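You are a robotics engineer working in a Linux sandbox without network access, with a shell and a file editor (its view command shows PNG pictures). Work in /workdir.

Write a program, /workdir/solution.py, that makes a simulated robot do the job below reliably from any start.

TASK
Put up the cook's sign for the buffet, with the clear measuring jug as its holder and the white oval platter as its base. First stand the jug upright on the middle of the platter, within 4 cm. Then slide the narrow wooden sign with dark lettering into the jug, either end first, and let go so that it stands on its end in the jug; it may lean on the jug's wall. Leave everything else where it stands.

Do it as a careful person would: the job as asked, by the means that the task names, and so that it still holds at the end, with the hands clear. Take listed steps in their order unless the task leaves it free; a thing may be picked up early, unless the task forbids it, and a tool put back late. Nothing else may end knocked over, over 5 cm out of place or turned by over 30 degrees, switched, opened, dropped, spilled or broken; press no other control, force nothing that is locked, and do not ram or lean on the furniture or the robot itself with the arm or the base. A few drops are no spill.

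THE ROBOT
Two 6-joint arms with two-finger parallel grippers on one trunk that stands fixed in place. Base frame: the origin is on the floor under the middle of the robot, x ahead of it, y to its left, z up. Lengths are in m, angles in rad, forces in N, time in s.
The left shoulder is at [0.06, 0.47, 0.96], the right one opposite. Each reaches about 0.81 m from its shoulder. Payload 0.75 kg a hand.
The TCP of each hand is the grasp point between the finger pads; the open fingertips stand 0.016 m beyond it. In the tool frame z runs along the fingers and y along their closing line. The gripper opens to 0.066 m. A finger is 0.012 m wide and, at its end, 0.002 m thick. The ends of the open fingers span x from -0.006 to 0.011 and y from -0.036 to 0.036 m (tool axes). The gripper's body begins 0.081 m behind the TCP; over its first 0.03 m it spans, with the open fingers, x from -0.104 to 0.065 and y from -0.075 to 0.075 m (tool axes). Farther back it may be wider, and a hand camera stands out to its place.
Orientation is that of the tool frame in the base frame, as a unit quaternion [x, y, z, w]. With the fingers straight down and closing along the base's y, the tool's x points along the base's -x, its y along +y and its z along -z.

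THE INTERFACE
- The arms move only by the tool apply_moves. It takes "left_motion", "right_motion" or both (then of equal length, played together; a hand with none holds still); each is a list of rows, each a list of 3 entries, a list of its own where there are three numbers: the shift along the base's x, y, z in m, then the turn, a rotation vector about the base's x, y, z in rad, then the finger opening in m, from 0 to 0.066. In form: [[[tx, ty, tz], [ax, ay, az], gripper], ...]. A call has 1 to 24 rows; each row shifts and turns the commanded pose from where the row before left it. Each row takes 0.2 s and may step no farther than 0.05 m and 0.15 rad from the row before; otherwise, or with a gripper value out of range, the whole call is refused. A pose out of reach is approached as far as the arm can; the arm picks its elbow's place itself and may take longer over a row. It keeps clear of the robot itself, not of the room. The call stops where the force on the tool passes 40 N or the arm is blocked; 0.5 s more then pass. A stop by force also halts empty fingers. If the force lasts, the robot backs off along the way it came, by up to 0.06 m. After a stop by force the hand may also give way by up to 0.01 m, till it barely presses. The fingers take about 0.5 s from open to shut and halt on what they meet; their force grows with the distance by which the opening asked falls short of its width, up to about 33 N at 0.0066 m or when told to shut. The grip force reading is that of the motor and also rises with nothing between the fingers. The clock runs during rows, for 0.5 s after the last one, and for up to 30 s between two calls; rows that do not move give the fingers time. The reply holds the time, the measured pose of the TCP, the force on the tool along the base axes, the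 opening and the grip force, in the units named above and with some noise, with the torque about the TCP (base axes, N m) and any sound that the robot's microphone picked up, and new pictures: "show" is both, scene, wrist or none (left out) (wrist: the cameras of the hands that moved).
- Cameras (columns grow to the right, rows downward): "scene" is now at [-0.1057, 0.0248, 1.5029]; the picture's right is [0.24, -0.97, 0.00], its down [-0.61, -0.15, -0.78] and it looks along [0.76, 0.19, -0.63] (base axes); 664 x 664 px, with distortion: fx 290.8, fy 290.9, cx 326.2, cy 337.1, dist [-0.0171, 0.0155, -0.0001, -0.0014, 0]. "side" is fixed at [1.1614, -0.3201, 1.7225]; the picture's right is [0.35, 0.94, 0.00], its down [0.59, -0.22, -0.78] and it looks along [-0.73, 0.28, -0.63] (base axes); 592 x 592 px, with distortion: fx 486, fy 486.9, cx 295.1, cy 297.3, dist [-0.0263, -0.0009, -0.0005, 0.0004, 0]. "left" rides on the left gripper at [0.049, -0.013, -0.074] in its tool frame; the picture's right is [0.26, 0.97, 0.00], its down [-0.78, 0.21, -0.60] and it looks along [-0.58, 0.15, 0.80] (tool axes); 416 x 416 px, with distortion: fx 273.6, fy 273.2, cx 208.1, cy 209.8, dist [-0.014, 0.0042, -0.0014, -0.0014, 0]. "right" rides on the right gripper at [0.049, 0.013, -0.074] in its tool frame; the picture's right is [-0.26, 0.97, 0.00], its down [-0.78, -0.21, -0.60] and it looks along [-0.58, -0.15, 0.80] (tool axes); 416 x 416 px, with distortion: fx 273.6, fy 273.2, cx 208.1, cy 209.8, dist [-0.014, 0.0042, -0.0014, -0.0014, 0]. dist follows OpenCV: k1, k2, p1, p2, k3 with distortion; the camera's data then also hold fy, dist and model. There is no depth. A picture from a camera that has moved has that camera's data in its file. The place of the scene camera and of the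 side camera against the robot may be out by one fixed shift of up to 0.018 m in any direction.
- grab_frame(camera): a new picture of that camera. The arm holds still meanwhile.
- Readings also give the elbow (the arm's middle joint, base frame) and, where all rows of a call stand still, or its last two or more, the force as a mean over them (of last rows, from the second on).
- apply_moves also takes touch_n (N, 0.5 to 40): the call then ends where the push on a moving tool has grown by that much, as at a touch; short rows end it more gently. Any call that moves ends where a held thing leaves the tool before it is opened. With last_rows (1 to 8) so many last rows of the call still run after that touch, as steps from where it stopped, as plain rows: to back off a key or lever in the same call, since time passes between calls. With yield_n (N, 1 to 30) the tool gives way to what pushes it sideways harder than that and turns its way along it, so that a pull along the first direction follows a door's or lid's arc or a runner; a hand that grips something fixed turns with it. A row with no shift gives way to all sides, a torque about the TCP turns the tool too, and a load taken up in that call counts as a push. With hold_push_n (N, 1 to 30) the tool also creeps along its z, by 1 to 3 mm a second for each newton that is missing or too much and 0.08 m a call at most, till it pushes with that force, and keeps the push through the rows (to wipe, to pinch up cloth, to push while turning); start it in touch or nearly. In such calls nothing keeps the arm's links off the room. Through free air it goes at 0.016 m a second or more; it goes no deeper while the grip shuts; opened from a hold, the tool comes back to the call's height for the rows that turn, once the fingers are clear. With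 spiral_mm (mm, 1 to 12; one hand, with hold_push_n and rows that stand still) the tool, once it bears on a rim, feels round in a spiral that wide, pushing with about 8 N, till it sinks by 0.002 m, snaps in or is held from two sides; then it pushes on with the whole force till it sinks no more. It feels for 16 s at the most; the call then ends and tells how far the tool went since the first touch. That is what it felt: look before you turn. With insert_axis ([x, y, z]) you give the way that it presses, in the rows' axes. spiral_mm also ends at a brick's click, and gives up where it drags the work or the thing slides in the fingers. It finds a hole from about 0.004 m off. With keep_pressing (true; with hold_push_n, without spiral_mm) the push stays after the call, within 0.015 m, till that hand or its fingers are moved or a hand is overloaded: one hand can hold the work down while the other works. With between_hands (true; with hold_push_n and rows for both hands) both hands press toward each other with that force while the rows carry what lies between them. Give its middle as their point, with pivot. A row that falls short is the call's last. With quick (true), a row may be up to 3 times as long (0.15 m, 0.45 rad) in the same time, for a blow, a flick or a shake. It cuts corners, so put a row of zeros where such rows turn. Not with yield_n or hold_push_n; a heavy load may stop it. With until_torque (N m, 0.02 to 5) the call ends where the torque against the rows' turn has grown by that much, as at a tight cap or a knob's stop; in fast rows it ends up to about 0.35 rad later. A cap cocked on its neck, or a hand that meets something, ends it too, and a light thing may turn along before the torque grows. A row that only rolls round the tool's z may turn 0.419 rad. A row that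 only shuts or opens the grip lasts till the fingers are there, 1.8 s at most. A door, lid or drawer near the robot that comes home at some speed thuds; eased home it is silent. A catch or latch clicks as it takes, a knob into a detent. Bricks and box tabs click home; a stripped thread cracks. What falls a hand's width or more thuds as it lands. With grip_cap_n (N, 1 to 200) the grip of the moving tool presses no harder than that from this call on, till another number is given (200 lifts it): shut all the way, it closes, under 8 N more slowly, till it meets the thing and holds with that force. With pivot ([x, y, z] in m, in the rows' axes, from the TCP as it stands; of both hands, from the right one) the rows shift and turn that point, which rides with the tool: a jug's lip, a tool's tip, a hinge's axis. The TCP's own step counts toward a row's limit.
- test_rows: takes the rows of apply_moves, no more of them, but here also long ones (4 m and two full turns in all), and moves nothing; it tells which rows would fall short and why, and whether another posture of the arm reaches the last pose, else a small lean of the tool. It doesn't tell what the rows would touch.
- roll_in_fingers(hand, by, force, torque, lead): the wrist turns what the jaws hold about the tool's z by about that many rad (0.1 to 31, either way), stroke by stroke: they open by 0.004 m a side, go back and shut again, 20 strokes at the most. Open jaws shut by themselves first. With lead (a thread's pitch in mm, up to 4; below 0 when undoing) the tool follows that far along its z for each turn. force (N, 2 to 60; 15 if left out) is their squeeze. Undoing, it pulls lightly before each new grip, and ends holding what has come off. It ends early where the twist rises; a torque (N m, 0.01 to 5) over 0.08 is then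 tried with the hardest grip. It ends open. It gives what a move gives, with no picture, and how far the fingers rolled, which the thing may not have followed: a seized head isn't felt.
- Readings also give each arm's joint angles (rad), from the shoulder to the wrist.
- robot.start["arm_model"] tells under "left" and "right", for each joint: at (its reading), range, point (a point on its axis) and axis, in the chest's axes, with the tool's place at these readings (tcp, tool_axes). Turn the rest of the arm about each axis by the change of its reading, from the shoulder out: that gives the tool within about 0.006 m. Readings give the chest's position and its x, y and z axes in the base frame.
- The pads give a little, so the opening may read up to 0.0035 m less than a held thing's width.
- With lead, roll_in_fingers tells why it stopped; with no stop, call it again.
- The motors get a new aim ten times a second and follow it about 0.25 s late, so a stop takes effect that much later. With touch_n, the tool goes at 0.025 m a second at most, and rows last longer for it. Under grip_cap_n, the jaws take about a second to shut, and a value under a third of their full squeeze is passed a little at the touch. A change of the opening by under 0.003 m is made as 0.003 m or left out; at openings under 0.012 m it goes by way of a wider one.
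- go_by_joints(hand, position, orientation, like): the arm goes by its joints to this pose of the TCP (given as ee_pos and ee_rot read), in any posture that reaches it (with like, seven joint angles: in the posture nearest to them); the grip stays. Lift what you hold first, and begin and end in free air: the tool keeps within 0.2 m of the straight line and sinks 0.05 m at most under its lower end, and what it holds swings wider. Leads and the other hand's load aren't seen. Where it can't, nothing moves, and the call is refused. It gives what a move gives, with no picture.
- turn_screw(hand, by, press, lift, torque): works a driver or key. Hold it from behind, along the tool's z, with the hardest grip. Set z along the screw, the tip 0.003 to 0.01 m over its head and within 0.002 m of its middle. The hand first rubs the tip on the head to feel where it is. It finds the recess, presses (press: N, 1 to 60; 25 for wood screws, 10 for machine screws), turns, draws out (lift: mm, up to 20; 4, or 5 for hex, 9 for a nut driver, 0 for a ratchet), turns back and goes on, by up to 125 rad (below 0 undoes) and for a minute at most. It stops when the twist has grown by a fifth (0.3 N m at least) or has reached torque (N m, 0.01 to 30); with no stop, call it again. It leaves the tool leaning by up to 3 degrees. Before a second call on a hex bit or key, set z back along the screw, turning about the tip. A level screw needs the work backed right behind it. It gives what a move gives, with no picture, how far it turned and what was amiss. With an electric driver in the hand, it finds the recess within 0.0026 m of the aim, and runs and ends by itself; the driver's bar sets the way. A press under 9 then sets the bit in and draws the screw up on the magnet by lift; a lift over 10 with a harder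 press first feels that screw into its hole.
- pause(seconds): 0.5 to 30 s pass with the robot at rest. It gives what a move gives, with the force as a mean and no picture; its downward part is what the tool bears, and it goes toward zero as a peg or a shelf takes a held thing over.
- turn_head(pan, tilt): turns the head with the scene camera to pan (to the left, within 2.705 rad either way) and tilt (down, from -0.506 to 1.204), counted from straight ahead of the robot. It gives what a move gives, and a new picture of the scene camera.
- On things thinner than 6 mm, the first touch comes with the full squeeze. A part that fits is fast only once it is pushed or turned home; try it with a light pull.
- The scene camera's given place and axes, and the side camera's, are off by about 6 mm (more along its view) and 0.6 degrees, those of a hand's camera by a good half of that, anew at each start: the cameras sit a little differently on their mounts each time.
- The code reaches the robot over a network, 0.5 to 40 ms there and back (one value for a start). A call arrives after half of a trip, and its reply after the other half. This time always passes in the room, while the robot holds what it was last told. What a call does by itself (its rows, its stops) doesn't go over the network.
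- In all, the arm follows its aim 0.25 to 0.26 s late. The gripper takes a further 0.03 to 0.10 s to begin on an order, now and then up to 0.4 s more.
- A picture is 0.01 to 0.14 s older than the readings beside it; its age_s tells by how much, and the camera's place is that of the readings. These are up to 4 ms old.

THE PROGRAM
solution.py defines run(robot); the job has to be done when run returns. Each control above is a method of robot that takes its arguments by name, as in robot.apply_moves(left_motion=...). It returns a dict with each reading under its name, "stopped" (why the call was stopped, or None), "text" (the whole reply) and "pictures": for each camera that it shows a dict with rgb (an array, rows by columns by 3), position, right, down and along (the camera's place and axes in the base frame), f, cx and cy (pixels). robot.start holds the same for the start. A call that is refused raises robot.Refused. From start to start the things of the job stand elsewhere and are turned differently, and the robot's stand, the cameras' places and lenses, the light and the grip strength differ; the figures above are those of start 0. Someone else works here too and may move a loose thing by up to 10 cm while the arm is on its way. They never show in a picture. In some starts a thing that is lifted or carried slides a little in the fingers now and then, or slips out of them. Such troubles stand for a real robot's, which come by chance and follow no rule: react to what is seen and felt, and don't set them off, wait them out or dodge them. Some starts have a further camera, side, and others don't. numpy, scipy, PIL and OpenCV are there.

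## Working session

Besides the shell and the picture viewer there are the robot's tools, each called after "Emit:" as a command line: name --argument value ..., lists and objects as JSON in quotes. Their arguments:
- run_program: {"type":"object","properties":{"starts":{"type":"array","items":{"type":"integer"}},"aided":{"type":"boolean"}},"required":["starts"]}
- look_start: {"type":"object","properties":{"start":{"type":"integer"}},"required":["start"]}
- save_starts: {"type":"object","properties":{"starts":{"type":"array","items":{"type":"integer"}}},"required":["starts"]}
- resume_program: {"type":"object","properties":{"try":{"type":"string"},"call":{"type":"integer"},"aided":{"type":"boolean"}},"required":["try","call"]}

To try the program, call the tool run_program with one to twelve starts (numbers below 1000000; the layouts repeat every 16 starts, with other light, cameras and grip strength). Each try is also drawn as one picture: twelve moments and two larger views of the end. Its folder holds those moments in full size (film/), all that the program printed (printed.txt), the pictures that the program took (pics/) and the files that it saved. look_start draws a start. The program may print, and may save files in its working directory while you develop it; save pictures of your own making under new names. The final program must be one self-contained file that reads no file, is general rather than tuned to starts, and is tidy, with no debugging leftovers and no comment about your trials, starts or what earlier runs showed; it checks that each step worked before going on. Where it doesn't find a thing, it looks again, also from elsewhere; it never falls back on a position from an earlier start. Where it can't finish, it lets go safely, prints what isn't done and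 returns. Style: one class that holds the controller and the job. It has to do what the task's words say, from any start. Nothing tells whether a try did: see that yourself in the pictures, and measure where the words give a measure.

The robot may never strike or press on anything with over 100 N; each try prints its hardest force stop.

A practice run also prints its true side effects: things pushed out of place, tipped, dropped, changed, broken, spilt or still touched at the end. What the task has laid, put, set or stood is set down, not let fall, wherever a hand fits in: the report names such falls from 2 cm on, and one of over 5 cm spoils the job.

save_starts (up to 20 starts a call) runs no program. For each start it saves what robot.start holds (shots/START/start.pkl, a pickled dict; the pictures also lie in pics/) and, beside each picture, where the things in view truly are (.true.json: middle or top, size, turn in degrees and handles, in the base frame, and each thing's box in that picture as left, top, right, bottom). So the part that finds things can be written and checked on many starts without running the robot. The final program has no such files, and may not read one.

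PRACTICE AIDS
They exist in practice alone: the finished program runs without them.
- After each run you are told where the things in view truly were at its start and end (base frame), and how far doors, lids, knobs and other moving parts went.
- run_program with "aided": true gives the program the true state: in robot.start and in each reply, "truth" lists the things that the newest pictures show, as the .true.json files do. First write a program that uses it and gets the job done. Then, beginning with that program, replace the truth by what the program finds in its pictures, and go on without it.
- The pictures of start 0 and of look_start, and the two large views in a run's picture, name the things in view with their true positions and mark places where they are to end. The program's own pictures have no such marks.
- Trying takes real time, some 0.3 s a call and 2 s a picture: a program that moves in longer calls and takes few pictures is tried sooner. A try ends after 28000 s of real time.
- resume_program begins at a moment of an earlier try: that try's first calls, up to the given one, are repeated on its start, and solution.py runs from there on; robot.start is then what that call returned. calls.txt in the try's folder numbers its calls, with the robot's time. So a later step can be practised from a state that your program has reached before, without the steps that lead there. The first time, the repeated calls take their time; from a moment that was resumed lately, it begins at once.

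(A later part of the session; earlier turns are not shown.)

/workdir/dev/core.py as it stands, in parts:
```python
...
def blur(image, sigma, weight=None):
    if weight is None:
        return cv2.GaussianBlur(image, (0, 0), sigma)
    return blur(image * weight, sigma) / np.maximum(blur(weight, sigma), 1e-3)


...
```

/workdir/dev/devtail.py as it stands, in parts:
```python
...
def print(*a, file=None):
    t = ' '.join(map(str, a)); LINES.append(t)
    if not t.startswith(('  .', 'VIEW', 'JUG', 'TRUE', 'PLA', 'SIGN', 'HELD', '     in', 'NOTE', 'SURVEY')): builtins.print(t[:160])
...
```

View /workdir/runs/025_start1011/film.png

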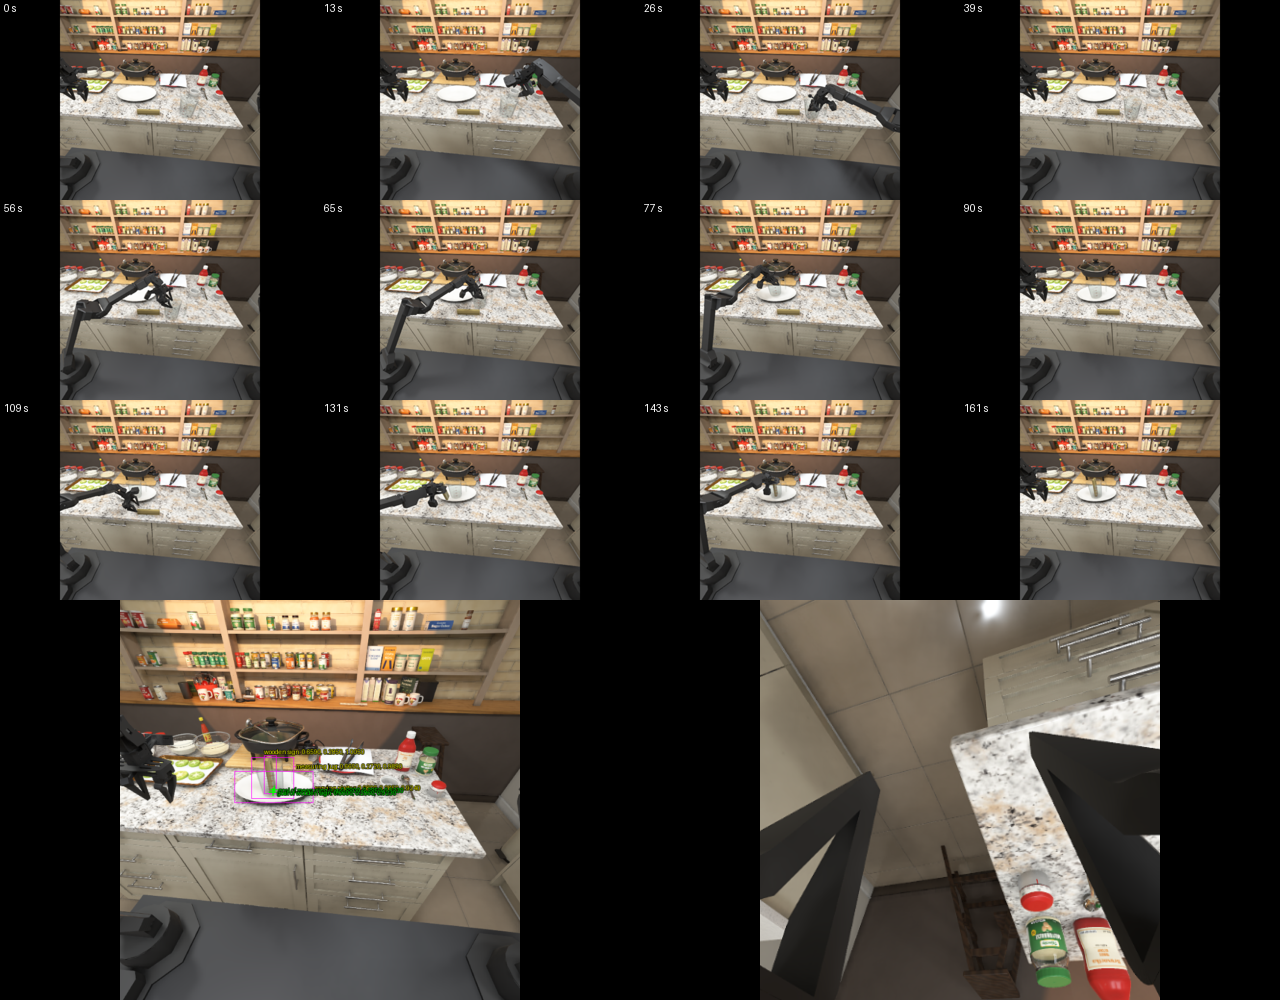

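Emit:
run_program --starts '[1016,1017,1018,1019,1020,1021,1022,1023]' --aided false

```text
start 1016: the program ran to its end; ended at 160 s after 111 calls; force stops 0; side effects: none; picture: runs/026_start1016/film.png
truly, at the start (base frame, m): measuring jug middle [0.44, -0.118, 0.982], turned 127.0 degrees; serving platter middle [0.596, 0.267, 0.924], turned 92.0 degrees; wooden sign middle [0.388, 0.214, 0.932], turned -56.0 degrees; dial middle [0.67, -0.46, 0.958], turned to 0.0 degrees (shut 0.0, open 355.0); kitchen timer middle [0.67, -0.46, 0.927], turned -105.0 degrees
truly, at the end (base frame, m): measuring jug middle [0.6, 0.269, 0.989], turned -164.0 degrees; serving platter middle [0.596, 0.267, 0.924], turned 92.0 degrees; wooden sign middle [0.611, 0.273, 1.005], turned 10.0 degrees; dial middle [0.67, -0.46, 0.958], turned to 0.0 degrees (shut 0.0, open 355.0); kitchen timer middle [0.67, -0.46, 0.927], turned -105.0 degrees
truly, parts that move: dial turns from 0 (shut) to 355 (open) degrees: 0 at the start, 0 to 0 on the way, 0 at the end; top linen unit drawer slides from 0 (shut) to 495 (open) mm: 0 at the start, 0 to 0 on the way, 0 at the end; second linen unit drawer slides from 0 (shut) to 495 (open) mm: 0 at the start, 0 to 0 on the way, 0 at the end; tongs lock ring slides from 0 (shut) to 13 (open) mm: -0 at the start, -0 to -0 on the way, -0 at the end; pan unit drawer slides from 0 (shut) to 495 (open) mm: 0 at the start, 0 to 0 on the way, 0 at the end; heat dial turns from 0 (shut) to 220 (open) degrees: 40 at the start, 40 to 40 on the way, 40 at the end
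Done.

start 1017: the program ran to its end; ended at 179 s after 131 calls; force stops 0; side effects: none; picture: runs/026_start1017/film.png
truly, at the start (base frame, m): measuring jug middle [0.423, -0.077, 0.982], turned 123.0 degrees; serving platter middle [0.546, 0.401, 0.924], turned 95.0 degrees; wooden sign middle [0.36, 0.297, 0.932], turned 101.0 degrees; dial middle [0.62, -0.36, 0.958], turned to 0.0 degrees (shut 0.0, open 355.0); kitchen timer middle [0.62, -0.36, 0.927], turned -105.0 degrees
truly, at the end (base frame, m): measuring jug middle [0.546, 0.408, 0.989], turned 153.0 degrees; serving platter middle [0.546, 0.401, 0.924], turned 95.0 degrees; wooden sign middle [0.555, 0.399, 1.005], turned 166.0 degrees; dial middle [0.62, -0.36, 0.958], turned to 0.0 degrees (shut 0.0, open 355.0); kitchen timer middle [0.62, -0.36, 0.927], turned -105.0 degrees
truly, parts that move: dial turns from 0 (shut) to 355 (open) degrees: 0 at the start, 0 to 0 on the way, 0 at the end; top linen unit drawer slides from 0 (shut) to 495 (open) mm: 0 at the start, 0 to 0 on the way, 0 at the end; ketchup bottle flip lid turns from 0 (shut) to 150 (open) degrees: -0 at the start, -0 to -0 on the way, -0 at the end; second linen unit drawer slides from 0 (shut) to 495 (open) mm: 0 at the start, 0 to 0 on the way, 0 at the end; tongs lock ring slides from 0 (shut) to 13 (open) mm: -0 at the start, -0 to -0 on the way, -0 at the end; pan unit drawer slides from 0 (shut) to 495 (open) mm: 0 at the start, 0 to 0 on the way, 0 at the end; heat dial turns from 0 (shut) to 220 (open) degrees: 40 at the start, 40 to 40 on the way, 40 at the end
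Trouble: the jug is no longer where it was
Done.

start 1018: the program ran to its end; ended at 253 s after 174 calls; force stops 0; side effects: none; picture: runs/026_start1018/film.png
truly, at the start (base frame, m): measuring jug middle [0.422, -0.227, 0.982], turned -121.0 degrees; serving platter middle [0.639, 0.208, 0.924], turned -91.0 degrees; wooden sign middle [0.475, 0.119, 0.932], turned 84.0 degrees; dial middle [0.67, -0.51, 0.958], turned to 0.0 degrees (shut 0.0, open 355.0); kitchen timer middle [0.67, -0.51, 0.927], turned -105.0 degrees
truly, at the end (base frame, m): measuring jug middle [0.631, 0.196, 0.989], turned -75.0 degrees; serving platter middle [0.639, 0.208, 0.924], turned -91.0 degrees; wooden sign middle [0.628, 0.208, 1.005], turned -75.0 degrees; dial middle [0.67, -0.51, 0.958], turned to 0.0 degrees (shut 0.0, open 355.0); kitchen timer middle [0.67, -0.51, 0.927], turned -105.0 degrees
truly, parts that move: dial turns from 0 (shut) to 355 (open) degrees: 0 at the start, 0 to 0 on the way, 0 at the end; top linen unit drawer slides from 0 (shut) to 495 (open) mm: 0 at the start, 0 to 0 on the way, 0 at the end; tongs lock ring slides from 0 (shut) to 13 (open) mm: -0 at the start, -0 to -0 on the way, -0 at the end; second linen unit drawer slides from 0 (shut) to 495 (open) mm: 0 at the start, 0 to 0 on the way, 0 at the end; pan unit drawer slides from 0 (shut) to 495 (open) mm: 0 at the start, 0 to 0 on the way, 0 at the end; heat dial turns from 0 (shut) to 220 (open) degrees: 40 at the start, 40 to 40 on the way, 40 at the end
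Trouble: the jug is no longer where it was
Trouble: the sign slipped out of the left hand
Done.

start 1019: the program ran to its end; ended at 160 s after 109 calls; force stops 0; side effects: none; picture: runs/026_start1019/film.png
truly, at the start (base frame, m): measuring jug middle [0.488, -0.233, 0.982], turned -117.0 degrees; serving platter middle [0.513, 0.105, 0.924], turned -80.0 degrees; wooden sign middle [0.268, 0.156, 0.932], turned -84.0 degrees; dial middle [0.57, -0.61, 0.958], turned to 0.0 degrees (shut 0.0, open 355.0); sauce bowl middle [0.59, -0.4, 0.933], turned -90.0 degrees; kitchen timer middle [0.57, -0.61, 0.927], turned -105.0 degrees; green tomato slice middle [0.6, 0.559, 0.92], turned 98.0 degrees; green tomato slice middle [0.593, 0.644, 0.92], turned 145.0 degrees; sauce spoon middle [0.61, -0.5, 0.919], turned 3.0 degrees; top linen unit drawer middle [0.505, -0.334, 0.78], slid to 0.0 (shut 0.0, open 0.495)
truly, at the end (base frame, m): measuring jug middle [0.52, 0.091, 0.989], turned -62.0 degrees; serving platter middle [0.513, 0.105, 0.924], turned -80.0 degrees; wooden sign middle [0.512, 0.106, 1.005], turned 120.0 degrees; dial middle [0.57, -0.61, 0.958], turned to 0.0 degrees (shut 0.0, open 355.0); sauce bowl middle [0.59, -0.4, 0.933], turned -90.0 degrees; kitchen timer middle [0.57, -0.61, 0.927], turned -105.0 degrees; green tomato slice middle [0.6, 0.559, 0.92], turned 98.0 degrees; green tomato slice middle [0.593, 0.644, 0.92], turned 145.0 degrees; sauce spoon middle [0.61, -0.5, 0.919], turned 3.0 degrees
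truly, parts that move: dial turns from 0 (shut) to 355 (open) degrees: 0 at the start, 0 to 0 on the way, 0 at the end; top linen unit drawer slides from 0 (shut) to 495 (open) mm: 0 at the start, 0 to 0 on the way, 0 at the end; ketchup bottle flip lid turns from 0 (shut) to 150 (open) degrees: -0 at the start, -0 to -0 on the way, -0 at the end; tongs lock ring slides from 0 (shut) to 13 (open) mm: -0 at the start, -0 to -0 on the way, -0 at the end; second linen unit drawer slides from 0 (shut) to 495 (open) mm: 0 at the start, 0 to 0 on the way, 0 at the end; pan unit drawer slides from 0 (shut) to 495 (open) mm: 0 at the start, 0 to 0 on the way, 0 at the end; heat dial turns from 0 (shut) to 220 (open) degrees: 40 at the start, 40 to 40 on the way, 40 at the end
Done.

start 1020: the program ran to its end; ended at 147 s after 110 calls; force stops 0; side effects: none; picture: runs/026_start1020/film.png
truly, at the start (base frame, m): measuring jug middle [0.471, -0.111, 0.982], turned -140.0 degrees; serving platter middle [0.64, 0.385, 0.924], turned -90.0 degrees; wooden sign middle [0.437, 0.362, 0.932], turned 70.0 degrees; dial middle [0.67, -0.41, 0.958], turned to 0.0 degrees (shut 0.0, open 355.0); kitchen timer middle [0.67, -0.41, 0.927], turned -105.0 degrees
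truly, at the end (base frame, m): measuring jug middle [0.635, 0.38, 0.989], turned -128.0 degrees; serving platter middle [0.64, 0.385, 0.924], turned -90.0 degrees; wooden sign middle [0.637, 0.395, 1.005], turned 5.0 degrees; dial middle [0.67, -0.41, 0.958], turned to 0.0 degrees (shut 0.0, open 355.0); kitchen timer middle [0.67, -0.41, 0.927], turned -105.0 degrees
truly, parts that move: dial turns from 0 (shut) to 355 (open) degrees: 0 at the start, 0 to 0 on the way, 0 at the end; top linen unit drawer slides from 0 (shut) to 495 (open) mm: 0 at the start, 0 to 0 on the way, 0 at the end; tongs lock ring slides from 0 (shut) to 13 (open) mm: -0 at the start, -0 to -0 on the way, -0 at the end; ketchup bottle flip lid turns from 0 (shut) to 150 (open) degrees: -0 at the start, -0 to -0 on the way, -0 at the end; second linen unit drawer slides from 0 (shut) to 495 (open) mm: 0 at the start, 0 to 0 on the way, 0 at the end; pan unit drawer slides from 0 (shut) to 495 (open) mm: 0 at the start, 0 to 0 on the way, 0 at the end; heat dial turns from 0 (shut) to 220 (open) degrees: 40 at the start, 40 to 40 on the way, 40 at the end
Done.

start 1021: the program ran to its end; ended at 151 s after 108 calls; force stops 0; side effects: none; picture: runs/026_start1021/film.png
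truly, at the start (base frame, m): measuring jug middle [0.366, -0.126, 0.982], turned 100.0 degrees; serving platter middle [0.498, 0.233, 0.924], turned -88.0 degrees; wooden sign middle [0.306, 0.143, 0.932], turned -103.0 degrees; dial middle [0.57, -0.51, 0.958], turned to 0.0 degrees (shut 0.0, open 355.0); kitchen timer middle [0.57, -0.51, 0.927], turned -105.0 degrees; sauce bowl middle [0.59, -0.3, 0.933], turned -90.0 degrees; sauce spoon middle [0.61, -0.4, 0.919], turned 3.0 degrees; green tomato slice middle [0.6, 0.659, 0.92], turned 98.0 degrees; pan unit drawer middle [0.506, 0.37, 0.786], slid to 0.0 (shut 0.0, open 0.495)
truly, at the end (base frame, m): measuring jug middle [0.497, 0.233, 0.989], turned 125.0 degrees; serving platter middle [0.498, 0.233, 0.924], turned -88.0 degrees; wooden sign middle [0.504, 0.222, 1.005], turned -50.0 degrees; dial middle [0.57, -0.51, 0.958], turned to 0.0 degrees (shut 0.0, open 355.0); kitchen timer middle [0.57, -0.51, 0.927], turned -105.0 degrees; sauce bowl middle [0.59, -0.3, 0.933], turned -90.0 degrees; sauce spoon middle [0.61, -0.4, 0.919], turned 3.0 degrees; green tomato slice middle [0.6, 0.659, 0.92], turned 98.0 degrees; pan unit drawer middle [0.506, 0.37, 0.786], slid to 0.0 (shut 0.0, open 0.495)
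truly, parts that move: dial turns from 0 (shut) to 355 (open) degrees: 0 at the start, 0 to 0 on the way, 0 at the end; pan unit drawer slides from 0 (shut) to 495 (open) mm: 0 at the start, 0 to 0 on the way, 0 at the end; top linen unit drawer slides from 0 (shut) to 495 (open) mm: 0 at the start, 0 to 0 on the way, 0 at the end; ketchup bottle flip lid turns from 0 (shut) to 150 (open) degrees: -0 at the start, -0 to -0 on the way, -0 at the end; tongs lock ring slides from 0 (shut) to 13 (open) mm: -0 at the start, -0 to -0 on the way, -0 at the end; second linen unit drawer slides from 0 (shut) to 495 (open) mm: 0 at the start, 0 to 0 on the way, 0 at the end; heat dial turns from 0 (shut) to 220 (open) degrees: 40 at the start, 40 to 40 on the way, 40 at the end
Done.

start 1022: the program ran to its end; ended at 187 s after 133 calls; force stops 0; side effects: none; picture: runs/026_start1022/film.png
truly, at the start (base frame, m): measuring jug middle [0.458, -0.131, 0.982], turned -175.0 degrees; serving platter middle [0.57, 0.17, 0.924], turned -90.0 degrees; wooden sign middle [0.373, 0.195, 0.932], turned -104.0 degrees; dial middle [0.62, -0.56, 0.958], turned to 0.0 degrees (shut 0.0, open 355.0); kitchen timer middle [0.62, -0.56, 0.927], turned -105.0 degrees; sauce bowl middle [0.64, -0.35, 0.933], turned -90.0 degrees; green tomato slice middle [0.65, 0.609, 0.92], turned 98.0 degrees
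truly, at the end (base frame, m): measuring jug middle [0.566, 0.167, 0.989], turned -156.0 degrees; serving platter middle [0.57, 0.17, 0.924], turned -90.0 degrees; wooden sign middle [0.58, 0.174, 1.005], turned 23.0 degrees; dial middle [0.62, -0.56, 0.958], turned to 0.0 degrees (shut 0.0, open 355.0); kitchen timer middle [0.62, -0.56, 0.927], turned -105.0 degrees; sauce bowl middle [0.64, -0.35, 0.933], turned -90.0 degrees; green tomato slice middle [0.65, 0.609, 0.92], turned 98.0 degrees
truly, parts that move: dial turns from 0 (shut) to 355 (open) degrees: 0 at the start, 0 to 0 on the way, 0 at the end; top linen unit drawer slides from 0 (shut) to 495 (open) mm: 0 at the start, 0 to 0 on the way, 0 at the end; ketchup bottle flip lid turns from 0 (shut) to 150 (open) degrees: -0 at the start, -0 to -0 on the way, -0 at the end; tongs lock ring slides from 0 (shut) to 13 (open) mm: -0 at the start, -0 to -0 on the way, -0 at the end; second linen unit drawer slides from 0 (shut) to 495 (open) mm: 0 at the start, 0 to 0 on the way, 0 at the end; pan unit drawer slides from 0 (shut) to 495 (open) mm: 0 at the start, 0 to 0 on the way, 0 at the end; heat dial turns from 0 (shut) to 220 (open) degrees: 40 at the start, 40 to 40 on the way, 40 at the end
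Trouble: the jug is no longer where it was
Done.

start 1023: the program ran to its end; ended at 155 s after 113 calls; force stops 0; side effects: none; picture: runs/026_start1023/film.png
truly, at the start (base frame, m): measuring jug middle [0.382, -0.151, 0.982], turned 107.0 degrees; serving platter middle [0.555, 0.303, 0.924], turned -92.0 degrees; wooden sign middle [0.312, 0.176, 0.932], turned -70.0 degrees; dial middle [0.57, -0.51, 0.958], turned to 0.0 degrees (shut 0.0, open 355.0); kitchen timer middle [0.57, -0.51, 0.927], turned -105.0 degrees; sauce bowl middle [0.59, -0.3, 0.933], turned -90.0 degrees; sauce spoon middle [0.61, -0.4, 0.919], turned 3.0 degrees; green tomato slice middle [0.6, 0.659, 0.92], turned 98.0 degrees; pan unit drawer middle [0.506, 0.37, 0.786], slid to 0.0 (shut 0.0, open 0.495)
truly, at the end (base frame, m): measuring jug middle [0.552, 0.302, 0.989], turned 143.0 degrees; serving platter middle [0.555, 0.303, 0.924], turned -92.0 degrees; wooden sign middle [0.565, 0.292, 1.005], turned -35.0 degrees; dial middle [0.57, -0.51, 0.958], turned to 0.0 degrees (shut 0.0, open 355.0); kitchen timer middle [0.57, -0.51, 0.927], turned -105.0 degrees; sauce bowl middle [0.59, -0.3, 0.933], turned -90.0 degrees; sauce spoon middle [0.61, -0.4, 0.919], turned 3.0 degrees; green tomato slice middle [0.6, 0.659, 0.92], turned 98.0 degrees; pan unit drawer middle [0.506, 0.37, 0.786], slid to 0.0 (shut 0.0, open 0.495)
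truly, parts that move: dial turns from 0 (shut) to 355 (open) degrees: 0 at the start, 0 to 0 on the way, 0 at the end; pan unit drawer slides from 0 (shut) to 495 (open) mm: 0 at the start, 0 to 0 on the way, 0 at the end; ketchup bottle flip lid turns from 0 (shut) to 150 (open) degrees: -0 at the start, -0 to -0 on the way, -0 at the end; top linen unit drawer slides from 0 (shut) to 495 (open) mm: 0 at the start, 0 to 0 on the way, 0 at the end; tongs lock ring slides from 0 (shut) to 13 (open) mm: -0 at the start, -0 to -0 on the way, -0 at the end; second linen unit drawer slides from 0 (shut) to 495 (open) mm: 0 at the start, 0 to 0 on the way, 0 at the end; heat dial turns from 0 (shut) to 220 (open) degrees: 40 at the start, 40 to 40 on the way, 40 at the end
Done.
```

```bash
cd /workdir && md5sum solution.py && python3 - <<'EOF'
import numpy as np
# start: jug middle x, y, turn; platter x, y; sign x, y  (true end states as reported)
E={1008:(.621,.31,-63,.62,.32,.609,.322),1009:(.625,.32,31,.62,.32,.614,.31),1010:(.522,.207,-82,.52,.22,.522,.224),
1011:(.665,.272,-73,.68,.285,.659,.285),1012:(.55,.357,118,.551,.352,.552,.341),1013:(.587,.324,-69,.578,.336,.582,.336),
1014:(.579,.335,100,.579,.335,.577,.319),1015:(.615,.332,45,.604,.323,.602,.322),1016:(.6,.269,-164,.596,.267,.611,.273),
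1017:(.546,.408,153,.546,.401,.555,.399),1018:(.631,.196,-75,.639,.208,.628,.208),1019:(.52,.091,-62,.513,.105,.512,.106),
1020:(.635,.38,-128,.64,.385,.637,.395),1021:(.497,.233,125,.498,.233,.504,.222),1022:(.566,.167,-156,.57,.17,.58,.174),1023:(.552,.302,143,.555,.303,.565,.292)}
for s,(x,y,t,px,py,sx,sy) in E.items():
    m=np.array([x,y]); a=m-0.015*np.array([np.cos(np.radians(t)),np.sin(np.radians(t))]); p=np.array([px,py])
    print(s,'jug middle off %.0f mm, jug axis off %.0f mm, sign from axis %.0f mm'%(1e3*np.linalg.norm(m-p),1e3*np.linalg.norm(a-p),1e3*np.linalg.norm(a-[sx,sy])))
EOF
for d in runs/025_* runs/026_*; do echo "$d: $(tr '\n' '|' < $d/printed.txt)"; done; ls runs/026_start1018 runs/026_start1018/film
```

```text
eb28e03dfcc4fcff40d9f8ca9b406dc1  solution.py
1008 jug middle off 10 mm, jug axis off 7 mm, sign from axis 5 mm
1009 jug middle off 5 mm, jug axis off 11 mm, sign from axis 3 mm
1010 jug middle off 13 mm, jug axis off 2 mm, sign from axis 3 mm
1011 jug middle off 20 mm, jug axis off 19 mm, sign from axis 2 mm
1012 jug middle off 5 mm, jug axis off 10 mm, sign from axis 6 mm
1013 jug middle off 15 mm, jug axis off 4 mm, sign from axis 2 mm
1014 jug middle off 0 mm, jug axis off 15 mm, sign from axis 5 mm
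1015 jug middle off 14 mm, jug axis off 2 mm, sign from axis 2 mm
1016 jug middle off 4 mm, jug axis off 19 mm, sign from axis 3 mm
1017 jug middle off 7 mm, jug axis off 13 mm, sign from axis 5 mm
1018 jug middle off 14 mm, jug axis off 12 mm, sign from axis 3 mm
1019 jug middle off 16 mm, jug axis off 1 mm, sign from axis 2 mm
1020 jug middle off 7 mm, jug axis off 8 mm, sign from axis 8 mm
1021 jug middle off 1 mm, jug axis off 14 mm, sign from axis 2 mm
1022 jug middle off 5 mm, jug axis off 10 mm, sign from axis 1 mm
1023 jug middle off 3 mm, jug axis off 13 mm, sign from axis 1 mm
runs/025_start1008: Done.|
runs/025_start1009: Trouble: the jug has slid in the fingers|Done.|
runs/025_start1010: Trouble: the jug has slid in the fingers|Done.|
runs/025_start1011: Done.|
runs/025_start1012: Trouble: the jug has slid in the fingers|Done.|
runs/025_start1013: Done.|
runs/025_start1014: Done.|
runs/025_start1015: Done.|
runs/026_start1016: Done.|
runs/026_start1017: Trouble: the jug is no longer where it was|Done.|
runs/026_start1018: Trouble: the jug is no longer where it was|Trouble: the sign slipped out of the left hand|Done.|
runs/026_start1019: Done.|
runs/026_start1020: Done.|
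runs/026_start1021: Done.|
runs/026_start1022: Trouble: the jug is no longer where it was|Done.|
runs/026_start1023: Done.|
runs/026_start1018:
calls.txt
film
film.png
pics
printed.txt
solution.py

runs/026_start1018/film:
00_0s.png
01_18s.png
02_36s.png
03_48s.png
04_67s.png
05_84s.png
06_108s.png
07_129s.png
08_156s.png
09_195s.png
10_225s.png
11_253s.png
```

View /workdir/runs/026_start1018/film.png

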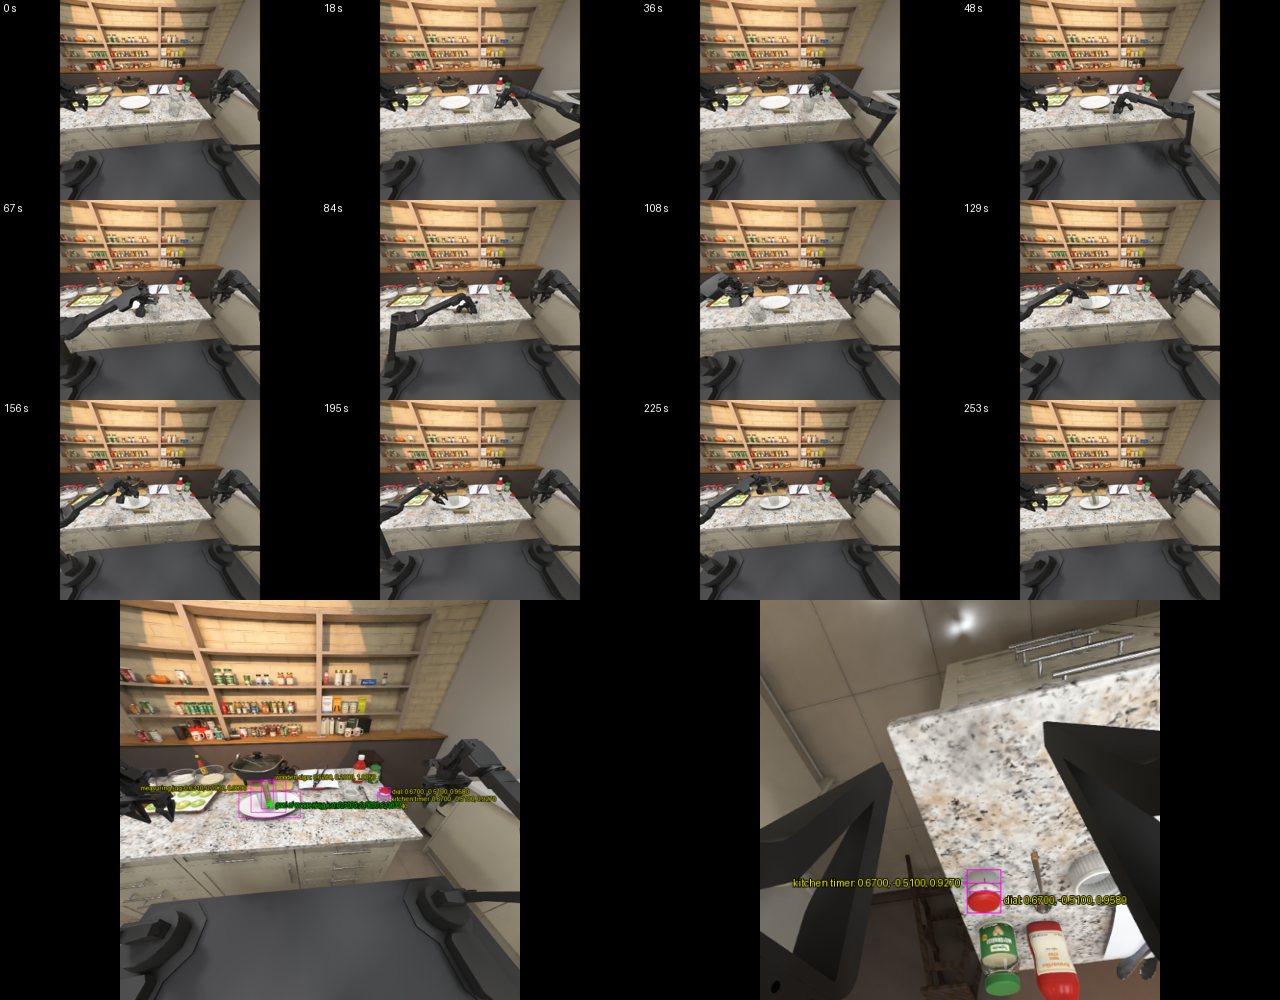

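```bash
cd /workdir && cat > dev/ends.py <<'EOF'
import sys,glob,os,json,cv2,numpy as np
sys.path.insert(0,'/workdir')
tiles=[]
for d in sorted(sum((glob.glob(f'/workdir/runs/{r}_*') for r in sys.argv[1:]),[])):
    im=cv2.imread(sorted(glob.glob(d+'/film/*.png'))[-1]); first=cv2.imread(sorted(glob.glob(d+'/film/*.png'))[0])
    # centre on the largest smooth white patch of the first frame (the platter)
    g=first.astype(np.float32); m=g.min(axis=2); rough=cv2.morphologyEx(m,cv2.MORPH_GRADIENT,np.ones((3,3)))
    w=((m>0.8*np.percentile(m,97))&(rough<14)).astype(np.float32); w[:im.shape[0]//4]=0
    s=cv2.blur(w,(im.shape[1]//10,im.shape[0]//30)); y,x=np.unravel_index(s.argmax(),s.shape); h=im.shape[1]//9
    t=cv2.resize(cv2.getRectSubPix(im,(2*h,2*h),(float(x),float(y-h//4))),(300,300),interpolation=cv2.INTER_CUBIC)
    cv2.putText(t,d.split('start')[-1],(5,22),0,0.7,(0,255,255),2); tiles.append(t)
while len(tiles)%4: tiles.append(np.zeros_like(tiles[0]))
cv2.imwrite('/workdir/dev/ends.png',np.vstack([np.hstack(tiles[i:i+4]) for i in range(0,len(tiles),4)]))
EOF
python3 dev/ends.py 025 026 && echo ok
```

```text
ok
```

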